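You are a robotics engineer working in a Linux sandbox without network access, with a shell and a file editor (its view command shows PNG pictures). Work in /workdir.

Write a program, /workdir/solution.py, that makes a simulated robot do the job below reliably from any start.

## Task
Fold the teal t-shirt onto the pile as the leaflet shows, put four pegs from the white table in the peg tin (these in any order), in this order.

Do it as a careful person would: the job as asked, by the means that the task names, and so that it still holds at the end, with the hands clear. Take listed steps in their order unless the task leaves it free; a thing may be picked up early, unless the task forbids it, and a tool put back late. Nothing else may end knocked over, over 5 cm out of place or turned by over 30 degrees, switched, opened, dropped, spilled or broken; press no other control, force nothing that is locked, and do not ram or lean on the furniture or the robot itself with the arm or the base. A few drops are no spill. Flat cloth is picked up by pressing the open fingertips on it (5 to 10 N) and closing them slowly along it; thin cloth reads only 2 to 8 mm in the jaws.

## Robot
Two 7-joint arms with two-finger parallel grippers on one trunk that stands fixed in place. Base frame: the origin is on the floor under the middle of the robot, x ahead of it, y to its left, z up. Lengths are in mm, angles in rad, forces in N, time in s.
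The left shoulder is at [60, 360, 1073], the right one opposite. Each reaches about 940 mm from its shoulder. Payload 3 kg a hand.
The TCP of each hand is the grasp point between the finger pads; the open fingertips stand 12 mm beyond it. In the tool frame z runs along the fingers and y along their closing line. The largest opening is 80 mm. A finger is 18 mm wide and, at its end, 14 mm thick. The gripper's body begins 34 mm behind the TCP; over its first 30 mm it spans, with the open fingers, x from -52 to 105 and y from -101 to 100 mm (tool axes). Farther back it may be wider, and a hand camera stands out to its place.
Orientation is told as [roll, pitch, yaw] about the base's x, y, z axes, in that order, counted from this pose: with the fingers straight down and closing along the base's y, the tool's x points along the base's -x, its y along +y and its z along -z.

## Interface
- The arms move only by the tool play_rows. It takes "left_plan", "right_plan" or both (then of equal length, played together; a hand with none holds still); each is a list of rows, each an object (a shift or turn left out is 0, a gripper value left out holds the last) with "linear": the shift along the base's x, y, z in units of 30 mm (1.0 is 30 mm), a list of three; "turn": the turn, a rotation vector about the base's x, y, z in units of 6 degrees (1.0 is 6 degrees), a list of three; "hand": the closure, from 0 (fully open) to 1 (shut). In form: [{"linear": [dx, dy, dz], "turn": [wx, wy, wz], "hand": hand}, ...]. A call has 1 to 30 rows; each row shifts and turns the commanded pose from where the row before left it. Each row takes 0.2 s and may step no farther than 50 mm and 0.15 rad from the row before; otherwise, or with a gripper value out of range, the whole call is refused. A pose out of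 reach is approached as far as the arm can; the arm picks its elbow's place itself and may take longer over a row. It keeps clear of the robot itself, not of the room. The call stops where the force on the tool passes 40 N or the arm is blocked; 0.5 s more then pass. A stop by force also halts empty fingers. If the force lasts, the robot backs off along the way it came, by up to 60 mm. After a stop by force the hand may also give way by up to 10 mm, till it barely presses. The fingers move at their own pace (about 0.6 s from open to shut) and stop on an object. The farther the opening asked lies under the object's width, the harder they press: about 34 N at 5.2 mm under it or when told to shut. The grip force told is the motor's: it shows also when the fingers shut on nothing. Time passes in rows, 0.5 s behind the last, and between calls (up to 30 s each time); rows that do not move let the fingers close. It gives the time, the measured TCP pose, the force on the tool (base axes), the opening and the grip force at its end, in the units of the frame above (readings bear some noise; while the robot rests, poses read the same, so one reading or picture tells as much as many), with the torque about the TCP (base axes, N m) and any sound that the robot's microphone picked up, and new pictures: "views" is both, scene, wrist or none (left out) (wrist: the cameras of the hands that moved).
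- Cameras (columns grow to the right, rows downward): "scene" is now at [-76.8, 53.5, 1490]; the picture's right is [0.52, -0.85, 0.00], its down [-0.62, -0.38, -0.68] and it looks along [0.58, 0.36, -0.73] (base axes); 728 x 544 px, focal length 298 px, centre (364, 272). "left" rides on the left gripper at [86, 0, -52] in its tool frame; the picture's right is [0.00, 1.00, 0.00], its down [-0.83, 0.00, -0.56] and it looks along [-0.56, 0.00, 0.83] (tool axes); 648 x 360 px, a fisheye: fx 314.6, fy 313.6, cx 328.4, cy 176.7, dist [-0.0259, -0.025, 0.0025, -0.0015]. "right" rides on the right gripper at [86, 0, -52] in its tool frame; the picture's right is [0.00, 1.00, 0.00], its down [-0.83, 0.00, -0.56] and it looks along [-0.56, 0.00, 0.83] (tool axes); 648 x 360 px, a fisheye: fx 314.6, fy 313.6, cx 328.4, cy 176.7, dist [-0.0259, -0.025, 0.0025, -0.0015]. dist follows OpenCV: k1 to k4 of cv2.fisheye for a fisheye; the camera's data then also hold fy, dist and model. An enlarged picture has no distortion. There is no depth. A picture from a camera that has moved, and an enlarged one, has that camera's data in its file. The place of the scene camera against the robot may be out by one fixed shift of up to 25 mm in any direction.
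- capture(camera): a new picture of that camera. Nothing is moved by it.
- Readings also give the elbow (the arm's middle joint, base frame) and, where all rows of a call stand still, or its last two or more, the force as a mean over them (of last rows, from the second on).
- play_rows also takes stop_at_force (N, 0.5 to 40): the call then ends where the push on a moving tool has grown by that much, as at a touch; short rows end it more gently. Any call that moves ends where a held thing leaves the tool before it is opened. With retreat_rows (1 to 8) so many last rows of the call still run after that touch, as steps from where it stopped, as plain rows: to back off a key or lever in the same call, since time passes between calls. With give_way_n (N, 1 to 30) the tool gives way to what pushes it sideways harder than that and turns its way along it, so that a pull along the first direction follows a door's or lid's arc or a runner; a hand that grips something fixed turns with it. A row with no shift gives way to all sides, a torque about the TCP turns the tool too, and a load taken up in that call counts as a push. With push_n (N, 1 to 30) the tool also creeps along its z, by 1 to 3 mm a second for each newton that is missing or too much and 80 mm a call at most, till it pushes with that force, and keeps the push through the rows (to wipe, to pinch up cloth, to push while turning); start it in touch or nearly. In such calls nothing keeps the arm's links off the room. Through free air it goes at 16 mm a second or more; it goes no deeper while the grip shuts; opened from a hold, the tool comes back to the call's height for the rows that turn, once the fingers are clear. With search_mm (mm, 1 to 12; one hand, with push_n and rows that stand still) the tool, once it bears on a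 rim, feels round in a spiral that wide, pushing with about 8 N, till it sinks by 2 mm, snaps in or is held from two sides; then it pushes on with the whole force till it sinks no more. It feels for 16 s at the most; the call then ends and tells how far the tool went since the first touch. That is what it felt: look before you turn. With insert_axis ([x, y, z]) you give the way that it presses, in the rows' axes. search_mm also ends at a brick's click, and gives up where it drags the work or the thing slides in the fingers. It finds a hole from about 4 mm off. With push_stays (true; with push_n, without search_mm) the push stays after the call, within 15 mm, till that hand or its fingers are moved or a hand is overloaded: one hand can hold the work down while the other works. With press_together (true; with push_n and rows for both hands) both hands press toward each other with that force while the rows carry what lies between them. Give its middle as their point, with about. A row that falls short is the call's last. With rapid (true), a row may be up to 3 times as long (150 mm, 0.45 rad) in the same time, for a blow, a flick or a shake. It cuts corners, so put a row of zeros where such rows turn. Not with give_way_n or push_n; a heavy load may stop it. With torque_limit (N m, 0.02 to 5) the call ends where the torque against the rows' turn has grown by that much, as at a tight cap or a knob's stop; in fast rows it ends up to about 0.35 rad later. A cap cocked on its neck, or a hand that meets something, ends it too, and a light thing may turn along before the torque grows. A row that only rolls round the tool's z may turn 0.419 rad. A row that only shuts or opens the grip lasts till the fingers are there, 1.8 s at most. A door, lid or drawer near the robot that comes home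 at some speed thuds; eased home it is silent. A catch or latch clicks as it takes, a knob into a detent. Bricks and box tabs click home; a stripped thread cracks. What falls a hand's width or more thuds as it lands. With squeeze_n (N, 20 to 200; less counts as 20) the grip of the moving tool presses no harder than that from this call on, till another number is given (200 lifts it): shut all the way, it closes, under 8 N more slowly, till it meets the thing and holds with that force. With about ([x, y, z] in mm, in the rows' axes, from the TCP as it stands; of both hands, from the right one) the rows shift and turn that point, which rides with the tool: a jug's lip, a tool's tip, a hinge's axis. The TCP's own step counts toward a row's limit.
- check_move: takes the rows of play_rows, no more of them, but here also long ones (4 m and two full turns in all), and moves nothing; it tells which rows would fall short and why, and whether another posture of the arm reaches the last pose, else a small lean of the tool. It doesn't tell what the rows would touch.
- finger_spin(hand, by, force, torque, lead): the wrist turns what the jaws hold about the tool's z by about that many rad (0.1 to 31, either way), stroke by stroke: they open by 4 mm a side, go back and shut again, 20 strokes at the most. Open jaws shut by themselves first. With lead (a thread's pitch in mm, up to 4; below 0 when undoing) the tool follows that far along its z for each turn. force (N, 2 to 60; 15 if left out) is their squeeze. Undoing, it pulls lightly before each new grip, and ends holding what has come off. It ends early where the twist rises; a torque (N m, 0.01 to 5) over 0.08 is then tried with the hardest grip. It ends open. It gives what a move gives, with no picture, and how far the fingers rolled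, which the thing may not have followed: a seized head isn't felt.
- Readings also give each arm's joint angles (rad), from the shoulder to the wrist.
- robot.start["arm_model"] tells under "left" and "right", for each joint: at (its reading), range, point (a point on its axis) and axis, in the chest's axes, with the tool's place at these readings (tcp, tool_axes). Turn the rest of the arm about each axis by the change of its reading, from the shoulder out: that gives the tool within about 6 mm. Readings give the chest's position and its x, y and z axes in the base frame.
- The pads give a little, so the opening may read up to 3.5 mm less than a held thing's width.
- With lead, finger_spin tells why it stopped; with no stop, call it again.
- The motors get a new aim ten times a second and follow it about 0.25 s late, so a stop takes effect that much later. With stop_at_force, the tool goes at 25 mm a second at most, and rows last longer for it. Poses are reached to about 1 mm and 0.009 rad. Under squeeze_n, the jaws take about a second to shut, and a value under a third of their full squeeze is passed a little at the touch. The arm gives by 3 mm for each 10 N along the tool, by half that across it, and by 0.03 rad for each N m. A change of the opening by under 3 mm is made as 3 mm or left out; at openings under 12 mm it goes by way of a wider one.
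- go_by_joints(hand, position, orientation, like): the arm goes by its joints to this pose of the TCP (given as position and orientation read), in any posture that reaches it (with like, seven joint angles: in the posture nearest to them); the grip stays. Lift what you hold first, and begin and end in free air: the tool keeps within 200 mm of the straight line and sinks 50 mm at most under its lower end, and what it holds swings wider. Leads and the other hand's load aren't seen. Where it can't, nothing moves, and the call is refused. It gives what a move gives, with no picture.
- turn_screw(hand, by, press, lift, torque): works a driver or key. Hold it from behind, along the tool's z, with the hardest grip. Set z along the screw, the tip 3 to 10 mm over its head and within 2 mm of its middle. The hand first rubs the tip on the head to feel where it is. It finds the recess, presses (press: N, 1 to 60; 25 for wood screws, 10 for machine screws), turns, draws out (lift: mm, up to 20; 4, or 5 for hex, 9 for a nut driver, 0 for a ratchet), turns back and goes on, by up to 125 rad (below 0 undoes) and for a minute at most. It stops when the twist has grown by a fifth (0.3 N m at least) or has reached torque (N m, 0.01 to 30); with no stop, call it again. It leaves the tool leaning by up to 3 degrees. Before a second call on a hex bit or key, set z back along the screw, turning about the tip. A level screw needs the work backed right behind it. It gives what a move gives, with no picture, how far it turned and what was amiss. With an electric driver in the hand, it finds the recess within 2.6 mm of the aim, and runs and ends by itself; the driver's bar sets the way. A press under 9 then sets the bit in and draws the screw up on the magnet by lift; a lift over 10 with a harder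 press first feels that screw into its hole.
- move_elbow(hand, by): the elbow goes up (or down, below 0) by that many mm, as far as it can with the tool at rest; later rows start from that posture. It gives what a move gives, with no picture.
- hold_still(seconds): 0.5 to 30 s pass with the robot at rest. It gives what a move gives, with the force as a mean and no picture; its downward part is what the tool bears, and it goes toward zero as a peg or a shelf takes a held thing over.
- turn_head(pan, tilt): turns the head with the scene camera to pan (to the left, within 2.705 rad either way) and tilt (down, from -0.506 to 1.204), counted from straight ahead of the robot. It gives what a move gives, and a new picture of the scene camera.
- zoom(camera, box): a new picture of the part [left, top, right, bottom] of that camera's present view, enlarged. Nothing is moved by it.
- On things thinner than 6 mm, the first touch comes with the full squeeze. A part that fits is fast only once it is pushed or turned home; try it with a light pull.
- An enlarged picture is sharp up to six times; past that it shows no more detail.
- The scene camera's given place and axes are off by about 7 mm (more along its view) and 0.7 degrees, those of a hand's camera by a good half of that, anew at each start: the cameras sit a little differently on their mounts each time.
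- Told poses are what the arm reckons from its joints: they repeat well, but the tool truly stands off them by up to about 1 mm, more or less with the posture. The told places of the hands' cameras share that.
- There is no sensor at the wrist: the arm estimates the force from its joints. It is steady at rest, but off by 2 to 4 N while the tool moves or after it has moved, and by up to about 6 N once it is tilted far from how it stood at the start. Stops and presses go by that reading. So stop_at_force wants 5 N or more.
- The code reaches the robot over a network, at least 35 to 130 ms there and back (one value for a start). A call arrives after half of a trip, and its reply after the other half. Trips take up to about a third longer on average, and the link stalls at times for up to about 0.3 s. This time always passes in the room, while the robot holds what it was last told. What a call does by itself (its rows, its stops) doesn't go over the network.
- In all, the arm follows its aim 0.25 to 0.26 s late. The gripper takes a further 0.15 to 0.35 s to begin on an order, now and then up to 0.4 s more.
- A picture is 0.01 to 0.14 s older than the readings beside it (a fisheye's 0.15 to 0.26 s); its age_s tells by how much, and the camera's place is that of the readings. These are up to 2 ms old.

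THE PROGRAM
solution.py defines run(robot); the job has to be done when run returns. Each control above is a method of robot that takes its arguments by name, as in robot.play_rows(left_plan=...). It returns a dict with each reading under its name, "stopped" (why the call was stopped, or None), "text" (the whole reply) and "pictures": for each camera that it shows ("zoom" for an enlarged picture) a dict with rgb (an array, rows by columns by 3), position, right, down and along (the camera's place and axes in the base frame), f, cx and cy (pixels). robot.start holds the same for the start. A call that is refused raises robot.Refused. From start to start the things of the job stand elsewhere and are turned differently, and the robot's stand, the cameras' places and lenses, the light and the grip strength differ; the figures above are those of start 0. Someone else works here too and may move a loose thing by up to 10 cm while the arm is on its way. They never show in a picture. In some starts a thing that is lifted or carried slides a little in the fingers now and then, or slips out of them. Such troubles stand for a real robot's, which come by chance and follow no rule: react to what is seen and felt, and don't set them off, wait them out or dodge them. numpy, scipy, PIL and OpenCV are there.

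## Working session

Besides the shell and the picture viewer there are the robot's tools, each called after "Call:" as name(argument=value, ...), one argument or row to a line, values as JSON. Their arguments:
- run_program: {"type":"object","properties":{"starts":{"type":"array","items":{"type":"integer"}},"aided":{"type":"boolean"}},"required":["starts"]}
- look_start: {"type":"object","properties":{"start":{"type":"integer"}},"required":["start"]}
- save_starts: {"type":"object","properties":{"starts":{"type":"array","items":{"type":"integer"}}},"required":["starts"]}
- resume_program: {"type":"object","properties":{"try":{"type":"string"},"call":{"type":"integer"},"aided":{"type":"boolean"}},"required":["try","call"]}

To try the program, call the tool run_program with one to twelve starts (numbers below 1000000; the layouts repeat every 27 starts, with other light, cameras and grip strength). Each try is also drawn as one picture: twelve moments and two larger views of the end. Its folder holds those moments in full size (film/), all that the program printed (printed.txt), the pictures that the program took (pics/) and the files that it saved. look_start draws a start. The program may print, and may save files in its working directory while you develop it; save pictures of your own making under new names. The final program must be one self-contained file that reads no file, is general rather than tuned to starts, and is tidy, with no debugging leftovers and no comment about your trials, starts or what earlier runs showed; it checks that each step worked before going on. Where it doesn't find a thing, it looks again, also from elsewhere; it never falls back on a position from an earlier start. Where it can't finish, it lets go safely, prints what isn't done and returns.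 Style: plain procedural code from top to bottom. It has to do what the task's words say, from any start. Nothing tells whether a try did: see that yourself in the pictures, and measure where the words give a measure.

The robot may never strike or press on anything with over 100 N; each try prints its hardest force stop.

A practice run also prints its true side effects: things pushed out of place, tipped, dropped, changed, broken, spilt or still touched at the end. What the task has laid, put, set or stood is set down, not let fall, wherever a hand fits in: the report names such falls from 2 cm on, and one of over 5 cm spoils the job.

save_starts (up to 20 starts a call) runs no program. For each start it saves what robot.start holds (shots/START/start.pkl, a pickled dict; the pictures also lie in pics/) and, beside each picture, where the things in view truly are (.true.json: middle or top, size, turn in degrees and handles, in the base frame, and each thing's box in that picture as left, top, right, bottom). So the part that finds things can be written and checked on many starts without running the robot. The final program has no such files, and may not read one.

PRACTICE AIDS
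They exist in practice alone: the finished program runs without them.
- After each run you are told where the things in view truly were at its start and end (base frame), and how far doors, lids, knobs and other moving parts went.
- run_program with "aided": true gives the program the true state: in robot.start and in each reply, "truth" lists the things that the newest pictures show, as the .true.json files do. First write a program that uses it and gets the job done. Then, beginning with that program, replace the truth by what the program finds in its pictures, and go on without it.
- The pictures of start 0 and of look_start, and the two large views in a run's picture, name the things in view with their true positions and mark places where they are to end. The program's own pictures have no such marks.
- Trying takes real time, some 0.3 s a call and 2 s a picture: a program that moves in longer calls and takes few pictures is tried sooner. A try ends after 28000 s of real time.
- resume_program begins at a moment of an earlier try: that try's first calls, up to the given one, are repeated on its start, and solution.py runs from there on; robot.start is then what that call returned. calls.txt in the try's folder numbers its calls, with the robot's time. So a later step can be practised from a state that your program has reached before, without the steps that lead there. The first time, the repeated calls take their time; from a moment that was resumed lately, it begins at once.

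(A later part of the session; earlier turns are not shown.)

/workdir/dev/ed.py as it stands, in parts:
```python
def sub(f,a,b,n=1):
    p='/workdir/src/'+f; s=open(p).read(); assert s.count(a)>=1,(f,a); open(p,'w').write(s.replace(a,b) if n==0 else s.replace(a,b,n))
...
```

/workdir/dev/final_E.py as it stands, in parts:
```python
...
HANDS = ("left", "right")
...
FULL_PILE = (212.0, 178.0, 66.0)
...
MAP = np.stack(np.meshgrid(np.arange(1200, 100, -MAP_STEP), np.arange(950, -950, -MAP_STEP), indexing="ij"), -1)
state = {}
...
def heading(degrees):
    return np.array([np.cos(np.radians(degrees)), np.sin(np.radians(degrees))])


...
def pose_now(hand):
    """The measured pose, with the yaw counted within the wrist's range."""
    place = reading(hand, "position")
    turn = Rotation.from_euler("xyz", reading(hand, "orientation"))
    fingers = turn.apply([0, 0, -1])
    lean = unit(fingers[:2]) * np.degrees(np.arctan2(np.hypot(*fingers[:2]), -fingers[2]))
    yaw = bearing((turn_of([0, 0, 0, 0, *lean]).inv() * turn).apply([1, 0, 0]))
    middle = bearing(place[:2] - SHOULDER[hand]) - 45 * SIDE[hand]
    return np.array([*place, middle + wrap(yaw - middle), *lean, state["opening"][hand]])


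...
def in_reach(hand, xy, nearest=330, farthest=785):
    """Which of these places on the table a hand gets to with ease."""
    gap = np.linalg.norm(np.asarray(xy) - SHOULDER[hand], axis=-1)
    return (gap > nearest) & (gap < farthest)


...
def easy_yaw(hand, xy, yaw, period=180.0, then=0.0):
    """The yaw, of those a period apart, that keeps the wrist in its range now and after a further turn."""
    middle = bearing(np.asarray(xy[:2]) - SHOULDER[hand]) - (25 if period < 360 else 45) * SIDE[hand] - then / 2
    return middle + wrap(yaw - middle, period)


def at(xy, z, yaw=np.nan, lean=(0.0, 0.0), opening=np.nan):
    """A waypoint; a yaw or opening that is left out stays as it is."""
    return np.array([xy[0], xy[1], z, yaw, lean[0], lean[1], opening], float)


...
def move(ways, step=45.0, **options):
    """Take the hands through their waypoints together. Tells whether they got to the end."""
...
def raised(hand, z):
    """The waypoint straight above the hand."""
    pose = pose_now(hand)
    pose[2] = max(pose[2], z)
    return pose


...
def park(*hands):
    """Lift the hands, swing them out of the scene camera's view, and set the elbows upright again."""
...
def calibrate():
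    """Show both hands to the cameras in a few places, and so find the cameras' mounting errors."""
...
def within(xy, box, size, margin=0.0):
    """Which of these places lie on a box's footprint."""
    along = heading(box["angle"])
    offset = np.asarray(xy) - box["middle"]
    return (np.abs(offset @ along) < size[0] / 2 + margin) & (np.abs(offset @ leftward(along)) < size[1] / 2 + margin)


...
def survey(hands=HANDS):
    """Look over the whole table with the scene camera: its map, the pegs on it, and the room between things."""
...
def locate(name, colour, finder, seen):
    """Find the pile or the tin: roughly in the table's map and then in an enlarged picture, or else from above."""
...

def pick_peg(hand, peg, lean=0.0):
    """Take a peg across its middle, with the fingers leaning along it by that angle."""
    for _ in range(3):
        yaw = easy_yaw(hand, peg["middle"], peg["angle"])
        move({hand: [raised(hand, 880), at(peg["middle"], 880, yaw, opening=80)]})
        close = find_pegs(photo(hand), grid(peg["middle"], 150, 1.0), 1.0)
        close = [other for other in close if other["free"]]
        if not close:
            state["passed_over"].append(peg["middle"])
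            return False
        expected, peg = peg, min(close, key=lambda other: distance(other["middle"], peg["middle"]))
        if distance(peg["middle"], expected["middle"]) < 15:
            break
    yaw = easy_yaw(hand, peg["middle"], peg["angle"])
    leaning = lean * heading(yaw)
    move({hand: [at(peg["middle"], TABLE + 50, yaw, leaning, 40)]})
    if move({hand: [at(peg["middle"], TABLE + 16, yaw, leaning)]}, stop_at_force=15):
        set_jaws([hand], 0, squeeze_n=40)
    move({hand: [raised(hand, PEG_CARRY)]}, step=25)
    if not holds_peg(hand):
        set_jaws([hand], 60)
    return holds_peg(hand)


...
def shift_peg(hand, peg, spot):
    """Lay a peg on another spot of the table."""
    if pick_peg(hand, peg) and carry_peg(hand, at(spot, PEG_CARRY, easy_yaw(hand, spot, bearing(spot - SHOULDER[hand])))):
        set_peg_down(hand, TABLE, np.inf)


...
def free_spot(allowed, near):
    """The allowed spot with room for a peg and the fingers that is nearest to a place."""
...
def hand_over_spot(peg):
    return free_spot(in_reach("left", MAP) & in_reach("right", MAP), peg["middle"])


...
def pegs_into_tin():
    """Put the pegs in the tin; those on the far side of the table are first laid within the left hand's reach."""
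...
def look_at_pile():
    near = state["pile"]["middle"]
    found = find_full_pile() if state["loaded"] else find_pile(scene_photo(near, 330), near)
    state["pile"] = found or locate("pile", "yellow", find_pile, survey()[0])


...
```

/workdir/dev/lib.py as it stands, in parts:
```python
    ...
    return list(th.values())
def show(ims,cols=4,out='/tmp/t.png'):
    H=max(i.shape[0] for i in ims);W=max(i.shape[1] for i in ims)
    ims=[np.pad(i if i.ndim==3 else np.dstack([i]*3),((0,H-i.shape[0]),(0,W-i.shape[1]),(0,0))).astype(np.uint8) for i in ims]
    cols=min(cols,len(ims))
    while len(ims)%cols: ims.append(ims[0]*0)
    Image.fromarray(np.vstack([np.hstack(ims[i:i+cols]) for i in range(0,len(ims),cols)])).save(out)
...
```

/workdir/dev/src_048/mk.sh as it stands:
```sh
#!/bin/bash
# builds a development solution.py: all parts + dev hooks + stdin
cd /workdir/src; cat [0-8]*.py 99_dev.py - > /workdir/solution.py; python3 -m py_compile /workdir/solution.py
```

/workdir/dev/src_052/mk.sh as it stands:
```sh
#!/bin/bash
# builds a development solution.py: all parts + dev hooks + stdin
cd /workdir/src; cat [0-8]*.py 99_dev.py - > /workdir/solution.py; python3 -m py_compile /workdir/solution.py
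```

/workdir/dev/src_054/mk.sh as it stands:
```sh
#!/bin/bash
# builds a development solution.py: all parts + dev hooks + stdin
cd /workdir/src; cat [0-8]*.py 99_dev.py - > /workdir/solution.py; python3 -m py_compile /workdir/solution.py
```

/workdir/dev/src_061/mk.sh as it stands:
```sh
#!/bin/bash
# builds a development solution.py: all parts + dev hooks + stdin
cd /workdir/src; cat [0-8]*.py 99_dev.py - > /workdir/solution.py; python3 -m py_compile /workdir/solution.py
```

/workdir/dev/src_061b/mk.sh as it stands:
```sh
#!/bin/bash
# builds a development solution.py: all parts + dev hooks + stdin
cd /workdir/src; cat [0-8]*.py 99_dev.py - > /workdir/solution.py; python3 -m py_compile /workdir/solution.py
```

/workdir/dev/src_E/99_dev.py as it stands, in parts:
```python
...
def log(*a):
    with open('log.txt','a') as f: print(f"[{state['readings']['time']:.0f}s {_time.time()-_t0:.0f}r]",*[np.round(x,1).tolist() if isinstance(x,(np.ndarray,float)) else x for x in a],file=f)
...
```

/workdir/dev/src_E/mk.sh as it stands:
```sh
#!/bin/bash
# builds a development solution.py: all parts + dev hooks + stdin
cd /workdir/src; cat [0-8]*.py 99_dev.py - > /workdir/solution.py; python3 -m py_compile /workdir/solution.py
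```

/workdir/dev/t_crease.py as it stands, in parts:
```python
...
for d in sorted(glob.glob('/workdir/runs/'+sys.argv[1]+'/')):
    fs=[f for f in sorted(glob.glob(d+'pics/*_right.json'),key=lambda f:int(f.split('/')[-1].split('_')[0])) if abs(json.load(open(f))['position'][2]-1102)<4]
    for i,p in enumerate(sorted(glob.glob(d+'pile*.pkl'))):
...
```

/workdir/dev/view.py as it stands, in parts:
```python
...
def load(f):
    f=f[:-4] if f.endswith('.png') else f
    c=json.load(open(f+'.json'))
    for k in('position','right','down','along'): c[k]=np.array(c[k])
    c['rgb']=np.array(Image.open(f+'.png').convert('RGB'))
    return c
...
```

View /workdir/runs/065_start109/film.png

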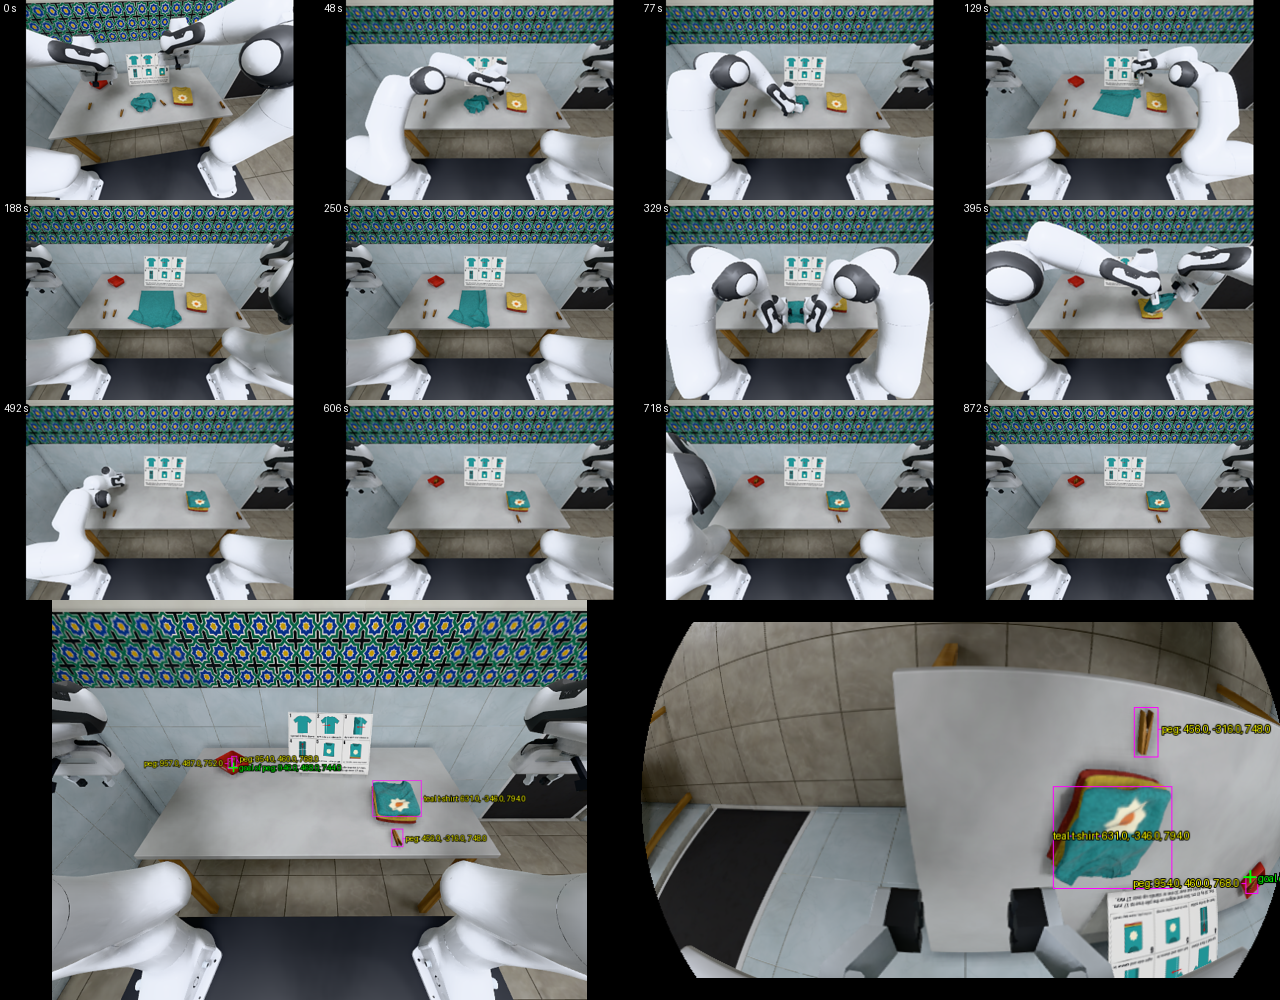

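```bash
cd /workdir; d=runs/065_start109; cat $d/pics/557_left.json; echo; sed -n '205,262p' $d/calls.txt | tr '\n' ';'; echo; cat > /tmp/meas.py <<'E'
import sys,glob,json,re,cv2,numpy as np,importlib.util,os
sp=importlib.util.spec_from_file_location('s','/workdir/dev/final_E.py'); S=importlib.util.module_from_spec(sp); sp.loader.exec_module(S)
rows=[]
for d in sorted(glob.glob('/workdir/runs/'+sys.argv[1])):
    js=sorted(glob.glob(d+'/pics/*.json'),key=lambda f:int(os.path.basename(f).split('_')[0]))
    hi=[f for f in js if f.endswith('_right.json') and abs(json.load(open(f))['position'][2]-1102)<12 and int(os.path.basename(f).split('_')[0])>40]
    ims=[cv2.imread(f[:-4]+'png') for f in hi[-2:]]
    k=js.index(hi[-1]); z=[f for f in js[k:] if f.endswith('zoom.json')]
    last=[f for f in z if json.load(open(f))['f']<900]
    print(d.split('start')[1],len(hi)//2,'looks',[os.path.basename(f) for f in hi])
    im=np.hstack([i[:,104:544] for i in ims]).copy(); cv2.putText(im,d.split('start')[1],(5,25),0,0.9,(0,255,255),2); rows.append(im)
cv2.imwrite('/tmp/t.png',np.vstack([np.hstack(rows[i:i+2]) for i in range(0,len(rows),2)]))
E
python3 /tmp/meas.py '065*'
```

```text
{"position": [545.7, -303.7, 932.3], "right": [0.1388, -0.9904, 0.0048], "down": [-0.8184, -0.112, 0.5636], "along": [-0.5576, -0.0821, -0.8261], "f": 314.6, "cx": 328.4, "cy": 176.7, "fy": 313.6, "dist": [-0.0259, -0.025, 0.0025, -0.0015], "model": "fisheye", "age_s": 0.191}
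205 324.1 s zoom;206 329.0 s play_rows;207 334.5 s play_rows;208 336.4 s play_rows;209 339.9 s play_rows;210 341.2 s go_by_joints;211 343.6 s go_by_joints;212 343.6 s capture;213 343.8 s zoom;214 344.0 s zoom;215 344.0 s capture;216 344.2 s zoom;217 344.4 s zoom;218 348.0 s play_rows;219 351.1 s play_rows;220 354.1 s play_rows;221 356.0 s play_rows;222 359.1 s play_rows;223 359.1 s zoom;224 362.8 s play_rows;225 366.0 s play_rows;226 368.1 s play_rows;227 370.1 s play_rows;228 373.2 s play_rows;229 373.2 s zoom;230 373.3 s capture;231 373.5 s zoom;232 377.1 s play_rows;233 378.8 s play_rows;234 380.5 s play_rows;235 383.3 s play_rows;236 388.8 s play_rows;237 389.6 s play_rows;238 394.9 s play_rows;239 398.7 s play_rows;240 405.0 s play_rows;241 408.0 s play_rows;242 409.9 s play_rows;243 414.4 s play_rows;244 417.8 s play_rows;245 419.2 s play_rows;246 420.7 s play_rows;247 422.0 s play_rows;248 423.9 s play_rows;249 425.3 s play_rows;250 429.2 s play_rows;251 431.9 s go_by_joints;252 434.8 s play_rows;253 434.9 s capture;254 441.0 s play_rows;255 441.0 s capture;256 446.4 s play_rows;257 446.4 s zoom;258 451.0 s play_rows;259 454.1 s play_rows;260 457.4 s play_rows;261 459.5 s play_rows;262 462.7 s play_rows;
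109 1 looks ['287_right.json', '290_right.json']
110 1 looks ['308_right.json', '310_right.json']
111 1 looks ['516_right.json', '518_right.json']
113 2 looks ['433_right.json', '435_right.json', '661_right.json', '663_right.json']
114 1 looks ['345_right.json', '347_right.json']
116 2 looks ['621_right.json', '623_right.json', '1064_right.json', '1066_right.json']
117 2 looks ['501_right.json', '503_right.json', '852_right.json', '854_right.json']
118 1 looks ['289_right.json', '291_right.json']
119 1 looks ['330_right.json', '332_right.json']
122 1 looks ['269_right.json', '271_right.json']
125 2 looks ['906_right.json', '908_right.json', '1168_right.json', '1170_right.json']
127 1 looks ['289_right.json', '291_right.json']
```

View /tmp/t.png

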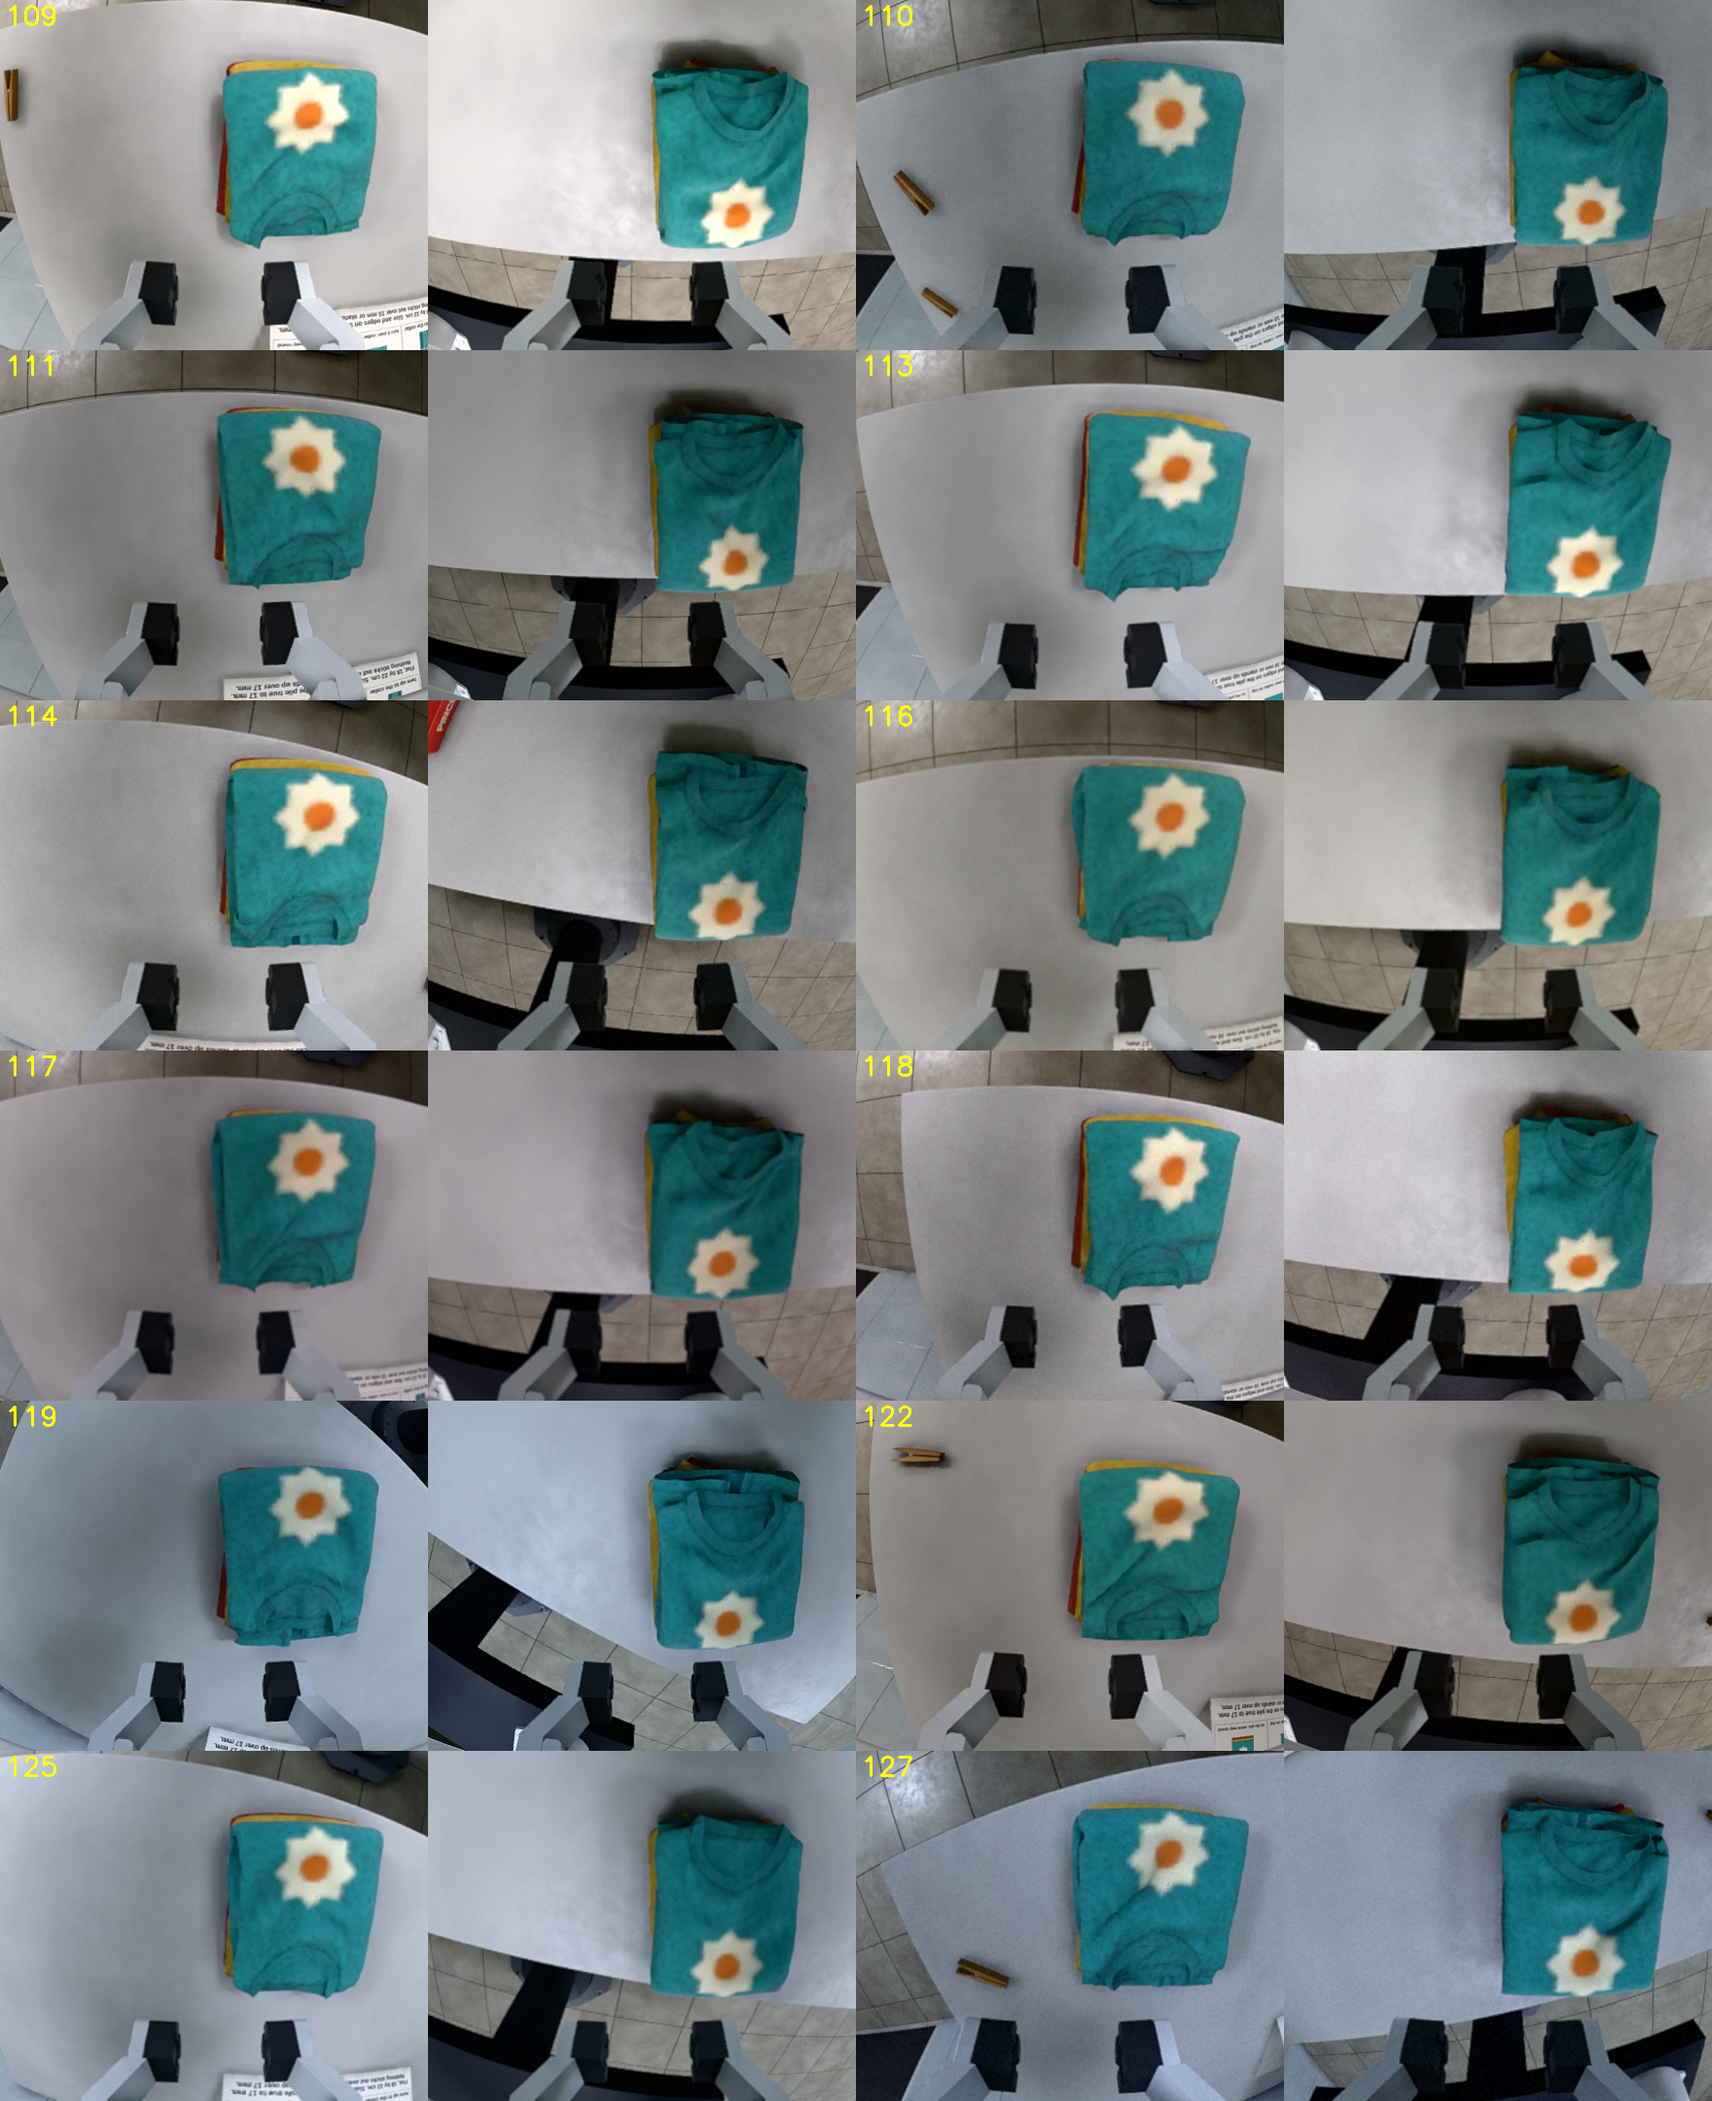

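```bash
cd /workdir; sed -n '260,272p' runs/065_start109/calls.txt | tr '\n' ';'; cat > /tmp/e.py <<'E'
from ed import *
sub('50_pegs.py','''def pick_peg(hand, peg, lean=0.0):''','''def peg_yaw(hand, peg):
    """The yaw along a peg that suits the wrist, or the opposite one if the hand's camera would come down on the full pile."""
    yaw = easy_yaw(hand, peg["middle"], peg["angle"])
    if state["loaded"] and within(peg["middle"] - 105 * heading(yaw), state["pile"], FULL_PILE, 30):
        return easy_yaw(hand, peg["middle"], yaw + 180, 360)
    return yaw


def pick_peg(hand, peg, lean=0.0):''')
sub('50_pegs.py','''        yaw = easy_yaw(hand, peg["middle"], peg["angle"])
        move({hand: [raised(hand, 880), at(peg["middle"], 880, yaw, opening=80)]})
''','''        move({hand: [raised(hand, 880), at(peg["middle"], 880, peg_yaw(hand, peg), opening=80)]})
''')
sub('50_pegs.py','''    yaw = easy_yaw(hand, peg["middle"], peg["angle"])
    leaning =''','''    yaw = peg_yaw(hand, peg)
    leaning =''')
sub('50_pegs.py','''    return free_spot(in_reach("left", MAP) & in_reach("right", MAP), peg["middle"])
''','''    """A spot for a peg that both hands reach, far enough from the full pile for the gripper's body."""
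    beside_pile = within(MAP, state["pile"], FULL_PILE, 130 * state["loaded"])
    return free_spot(in_reach("left", MAP) & in_reach("right", MAP) & ~beside_pile, peg["middle"])
''')
E
cd dev && PYTHONPATH=. python3 /tmp/e.py; python3 final.py /workdir/dev/final_F.py; diff final_E.py final_F.py
cat > /tmp/x9.py <<'E'
def begin(robot):
    state.update(robot=robot,readings=dict(robot.start),opening={h:float(robot.start[h+'_opening']) for h in HANDS},white={},steps=[],loaded=True,mounts={c:np.zeros(6) for c in('scene',*HANDS)})
    calibrate(); seen,pegs=survey(); state['tin']=locate('tin','red',find_tin,seen)
    state['pile']={'middle':np.array([640.,-340.]),'angle':-10.}; look_at_pile(); state['home']=state['pile']; state['passed_over']=[]
    log('PILE',state['pile']['middle'],state['pile']['angle'],[p['middle'].round().tolist() for p in pegs]); return pegs
E
cat /tmp/x9.py - > /tmp/x9b.py <<'E'
def run(robot):
    pegs=begin(robot)
    shift_peg('right',min(pegs,key=lambda p:p['middle'][1]),np.array([456.,-316.]))
    pegs_into_tin(); park(*HANDS); print('pegs done')
E
cat /tmp/x9.py - > /tmp/x9a.py <<'E'
def run(robot):
    begin(robot); pegs_into_tin(); park(*HANDS); print('pegs done')
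E
cd ../src; ./mk.sh < /tmp/x9b.py
```

```text
260 457.4 s play_rows;261 459.5 s play_rows;262 462.7 s play_rows;263 465.3 s go_by_joints;264 465.3 s zoom;265 468.6 s play_rows;266 471.7 s play_rows;267 475.0 s play_rows;268 477.3 s play_rows;269 479.7 s play_rows;270 479.7 s zoom;271 479.8 s zoom;272 479.9 s zoom;unused globals {'run'}
distance shadows {'a', 'b'}
with_reach shadows {'a'}
move shadows {'a', 'b'}
straight_hem shadows {'a', 'b'}
1546 lines; longest 140
572a573,580
> def peg_yaw(hand, peg):
>     """The yaw along a peg that suits the wrist, or the opposite one if the hand's camera would come down on the full pile."""
>     yaw = easy_yaw(hand, peg["middle"], peg["angle"])
>     if state["loaded"] and within(peg["middle"] - 105 * heading(yaw), state["pile"], FULL_PILE, 30):
>         return easy_yaw(hand, peg["middle"], yaw + 180, 360)
>     return yaw
> 
> 
576,577c584
<         yaw = easy_yaw(hand, peg["middle"], peg["angle"])
<         move({hand: [raised(hand, 880), at(peg["middle"], 880, yaw, opening=80)]})
---
>         move({hand: [raised(hand, 880), at(peg["middle"], 880, peg_yaw(hand, peg), opening=80)]})
586c593
<     yaw = easy_yaw(hand, peg["middle"], peg["angle"])
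---
>     yaw = peg_yaw(hand, peg)
658c665,667
<     return free_spot(in_reach("left", MAP) & in_reach("right", MAP), peg["middle"])
---
>     """A spot for a peg that both hands reach, far enough from the full pile for the gripper's body."""
>     beside_pile = within(MAP, state["pile"], FULL_PILE, 130 * state["loaded"])
>     return free_spot(in_reach("left", MAP) & in_reach("right", MAP) & ~beside_pile, peg["middle"])
```

Call:
resume_program(
  try="065_start109",
  call=270,
)

```text
start 109: the program ran to its end; ended at 613 s after 107 calls; force stops 0; side effects: none; picture: runs/066_start109/film.png
truly, at the start (base frame, mm): teal t-shirt middle [620.0, 13.0, 763.0], its own corners (two of the hem, then the upper outer ends) [[590.0, 12.0, 750.0], [579.0, -6.0, 741.0], [659.0, -44.0, 741.0], [537.0, 77.0, 741.0]], the middle of its top edge [673.0, 47.0, 742.0], 22% lying open; peg middle [526.0, 206.0, 748.0], turned -7.0 degrees; peg tin inside top [945.0, 468.0, 744.0], turned -127.0 degrees; peg middle [642.0, 486.0, 748.0], turned 3.0 degrees; peg middle [484.0, -655.0, 748.0], turned 176.0 degrees; peg middle [587.0, -147.0, 748.0], turned -152.0 degrees; folded yellow t-shirt middle [645.0, -339.0, 771.0], turned -101.0 degrees; folded red t-shirt middle [641.0, -351.0, 750.0], turned -103.0 degrees
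truly, at the end (base frame, mm): teal t-shirt middle [632.0, -345.0, 795.0], its own corners (two of the hem, then the upper outer ends) [[743.0, -320.0, 792.0], [707.0, -390.0, 792.0], [649.0, -288.0, 795.0], [662.0, -400.0, 791.0]], the middle of its top edge [731.0, -359.0, 797.0], 25% lying open; peg middle [953.0, 487.0, 752.0], turned 3.0 degrees; peg tin inside top [947.0, 468.0, 744.0], turned -127.0 degrees; peg middle [959.0, 453.0, 768.0], turned 7.0 degrees; peg middle [949.0, 490.0, 768.0], turned -160.0 degrees; peg middle [949.0, 446.0, 752.0], turned 7.0 degrees
pegs done
```

```bash
cd /workdir; d=$(ls -d runs/066* | head -1); echo $d; sed -n '/PILE/,$p' $d/log.txt | sed -E 's/J\[[^]]*\]//g' | cut -c1-140 | sed -n '1,12p;44,70p'
```

```text
runs/066_start109
[493s 1202r] PILE [647.2, -347.3] 0.0 [[644.0, 485.0], [518.0, 371.0], [502.0, 450.0], [487.0, -658.0]]
[496s 1203r] #29 r [487, -657, 880, -2, 0, 0] F[0.0, 0.2, 0.3] o79.6 g0.0 
[498s 1205r] #31 r [488, -656, 789, -4, 0, 0] F[0.4, -2.5, -0.7] o39.6 g0.0 
[500s 1207r] #32 r [489, -656, 755, -4, 0, 0] F[0.3, -1.8, 0.0] o39.6 g0.1 
[501s 1207r] #33 r [489, -656, 756, -4, 0, 0] F[0.4, -1.7, 0.1] o15.4 g39.6 
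[502s 1208r] #34 r [488, -656, 798, -4, 0, 0] F[1.9, -0.4, 0.1] o15.4 g40.0 
[505s 1213r] #35 r [456, -316, 799, 6, 0, 0] F[0.4, -1.2, 0.7] o15.4 g40.0 
[507s 1215r] #36 r [457, -316, 756, 6, 0, 0] F[-0.1, -1.1, 0.5] o15.4 g39.9 
[508s 1216r] #37 r [457, -316, 756, 6, 0, 0] F[0.0, -1.1, 0.4] o30.4 g0.0 
[510s 1218r] #38 r [456, -316, 830, 6, 0, 0] F[-0.3, -0.6, 2.7] o30.4 g0.0 
[512s 1220r] #39 r [390, -600, 1099, 0, 0, 1] F[1.7, -0.3, -0.7] o30.4 g0.0 
[517s 1226r] #45 l [644, 486, 880, 1, 0, 0] F[-0.4, -1.6, 1.2] o79.4 g0.1 
[587s 1307r] #94 l [453, -319, 757, 6, 22, 2] F[0.7, -0.6, -0.5] o40.0 g0.1 
[588s 1308r] #95 l [453, -319, 757, 6, 22, 2] F[0.6, -1.1, -0.8] o15.4 g39.4 
[589s 1309r] #96 l [453, -319, 798, 6, 22, 2] F[-0.8, -1.3, -0.1] o15.4 g40.0 
[596s 1318r] #97 l [947, 483, 836, 7, 45, 6] F[-0.9, -1.7, 0.4] o15.4 g40.3 
[597s 1320r] #98 l [946, 483, 811, 7, 45, 6] F[0.8, -1.4, 0.5] o15.4 g40.0 
[599s 1324r] #99 l [948, 484, 791, 7, 45, 6] F[-0.1, -2.6, -1.3] o15.4 g39.3  stopped in row 2 (left hand): the force on the tool changed by
[600s 1327r] #100 l [948, 484, 791, 8, 45, 6] F[-0.8, -2.4, 1.0] o30.4 g0.1 
[601s 1328r] #101 l [948, 483, 829, 7, 45, 6] F[-0.4, -1.7, 0.1] o30.4 g0.1 
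[606s 1334r] #102 l [391, 600, 1101, 0, 0, 0] F[0.3, -0.8, 2.0] o30.4 g0.0  
```

```bash
cd /workdir/src; ./mk.sh < /tmp/x9a.py
```

```text
(no output)
```

Call:
resume_program(
  try="065_start109",
  call=270,
)

```text
start 109: the program ran to its end; ended at 700 s after 172 calls; force stops 0; side effects: line peg was dropped, not set down; line peg was dropped, not set down; peg was let fall 5 cm into its place; peg was let fall 5 cm into its place; peg was let fall 5 cm into its place; picture: runs/067_start109/film.png
truly, at the start (base frame, mm): teal t-shirt middle [620.0, 13.0, 763.0], its own corners (two of the hem, then the upper outer ends) [[590.0, 12.0, 750.0], [579.0, -6.0, 741.0], [659.0, -44.0, 741.0], [537.0, 77.0, 741.0]], the middle of its top edge [673.0, 47.0, 742.0], 22% lying open; peg middle [526.0, 206.0, 748.0], turned -7.0 degrees; peg tin inside top [945.0, 468.0, 744.0], turned -127.0 degrees; peg middle [642.0, 486.0, 748.0], turned 3.0 degrees; peg middle [484.0, -655.0, 748.0], turned 176.0 degrees; peg middle [587.0, -147.0, 748.0], turned -152.0 degrees; folded yellow t-shirt middle [645.0, -339.0, 771.0], turned -101.0 degrees; folded red t-shirt middle [641.0, -351.0, 750.0], turned -103.0 degrees
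truly, at the end (base frame, mm): teal t-shirt middle [632.0, -345.0, 795.0], its own corners (two of the hem, then the upper outer ends) [[743.0, -320.0, 792.0], [707.0, -390.0, 792.0], [649.0, -288.0, 795.0], [662.0, -400.0, 791.0]], the middle of its top edge [731.0, -359.0, 797.0], 25% lying open; peg tin inside top [993.0, 469.0, 744.0], turned -125.0 degrees; peg middle [980.0, 477.0, 760.0], turned 14.0 degrees; peg middle [966.0, 456.0, 752.0], turned 7.0 degrees; peg middle [983.0, 493.0, 765.0], turned 16.0 degrees
pegs done
```

```bash
cd /workdir; cp dev/final_F.py solution.py; d=$(ls -d runs/067* | head -1); sed -E 's/J\[[^]]*\]//g' $d/log.txt | cut -c1-130 | tail -22; grep -ciE "stop" runs/065_start111/calls.txt runs/065_start125/calls.txt; cat runs/065_start1{11,17,25}/printed.txt
```

```text
[643s 209r] #133 r [486, -126, 756, 29, 0, 0] F[-0.2, -1.4, 2.8] o15.4 g40.0 
[644s 210r] #134 r [486, -126, 756, 29, 0, 0] F[-0.1, -1.4, 1.3] o29.5 g0.0 
[645s 210r] #135 r [486, -126, 830, 29, 0, 0] F[0.0, -0.7, -0.8] o29.5 g0.0 
[649s 213r] #136 r [390, -600, 1101, 0, 0, 0] F[-0.5, -1.6, -0.7] o29.5 g0.0 
[656s 219r] #142 l [487, -127, 880, -150, 0, 0] F[1.2, 1.1, -1.3] o79.9 g0.0 
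[658s 222r] #144 l [489, -126, 790, -151, -19, -11] F[0.3, 0.8, -0.8] o39.8 g0.0  
[660s 223r] #145 l [491, -127, 757, -151, -19, -10] F[1.0, 0.7, 0.9] o39.8 g0.1 
[661s 224r] #146 l [491, -127, 757, -151, -20, -10] F[0.4, 1.9, 0.4] o15.4 g39.8  
[662s 225r] #147 l [491, -127, 798, -151, -20, -11] F[-0.2, -0.1, 0.7] o15.4 g39.8  
[668s 231r] #148 l [958, 444, 812, -4, 40, 5] F[-0.6, -0.1, -1.5] o15.2 g40.7   left hand out of reach, approarow 23 (row 23: the 
[668s 232r] #149 l [957, 444, 804, -4, 41, 5] F[1.3, -1.8, -2.2] o15.2 g39.7   left hand out of reach, approarow 1 (row 1: the arm
[670s 233r] #150 l [957, 444, 830, -4, 45, 5] F[-0.7, -1.1, -2.7] o15.2 g40.0 
[673s 236r] #151 l [390, 599, 1099, 0, 0, 0] F[-0.7, -0.7, 0.3] o15.2 g39.7 
[679s 245r] #156 l [958, 489, 828, 7, 42, 6] F[-0.1, 0.3, 0.2] o15.2 g39.9   left hand out of reach, approarow 20 (row 20: the arm
[680s 246r] #157 l [956, 489, 817, 6, 43, 6] F[-1.5, -1.6, 1.3] o15.2 g39.9   left hand out of reach, approarow 1 (row 1: the arm 
[681s 247r] #158 l [956, 489, 829, 6, 45, 6] F[0.4, -0.1, 0.2] o15.2 g39.9 
[685s 251r] #159 l [391, 600, 1101, 0, 0, 0] F[0.2, 0.3, -0.7] o15.0 g40.0 
[691s 260r] #164 l [958, 490, 829, 7, 42, 6] F[-1.2, -1.2, -0.9] o15.0 g39.1   left hand out of reach, approarow 20 (row 20: the a
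[692s 261r] #165 l [956, 490, 818, 7, 43, 6] F[0.1, -2.2, 0.8] o15.0 g40.0   left hand out of reach, approarow 1 (row 1: the arm i
[693s 262r] #166 l [956, 490, 818, 7, 42, 6] F[0.2, -2.2, 0.8] o29.9 g0.0 
[695s 263r] #167 l [956, 489, 830, 7, 44, 6] F[-2.9, -2.2, -0.1] o29.9 g0.0 
[699s 266r] #168 l [390, 600, 1100, 0, 0, 0] F[1.2, 0.1, -1.8] o29.9 g0.0 
runs/065_start111/calls.txt:0
runs/065_start125/calls.txt:0
```

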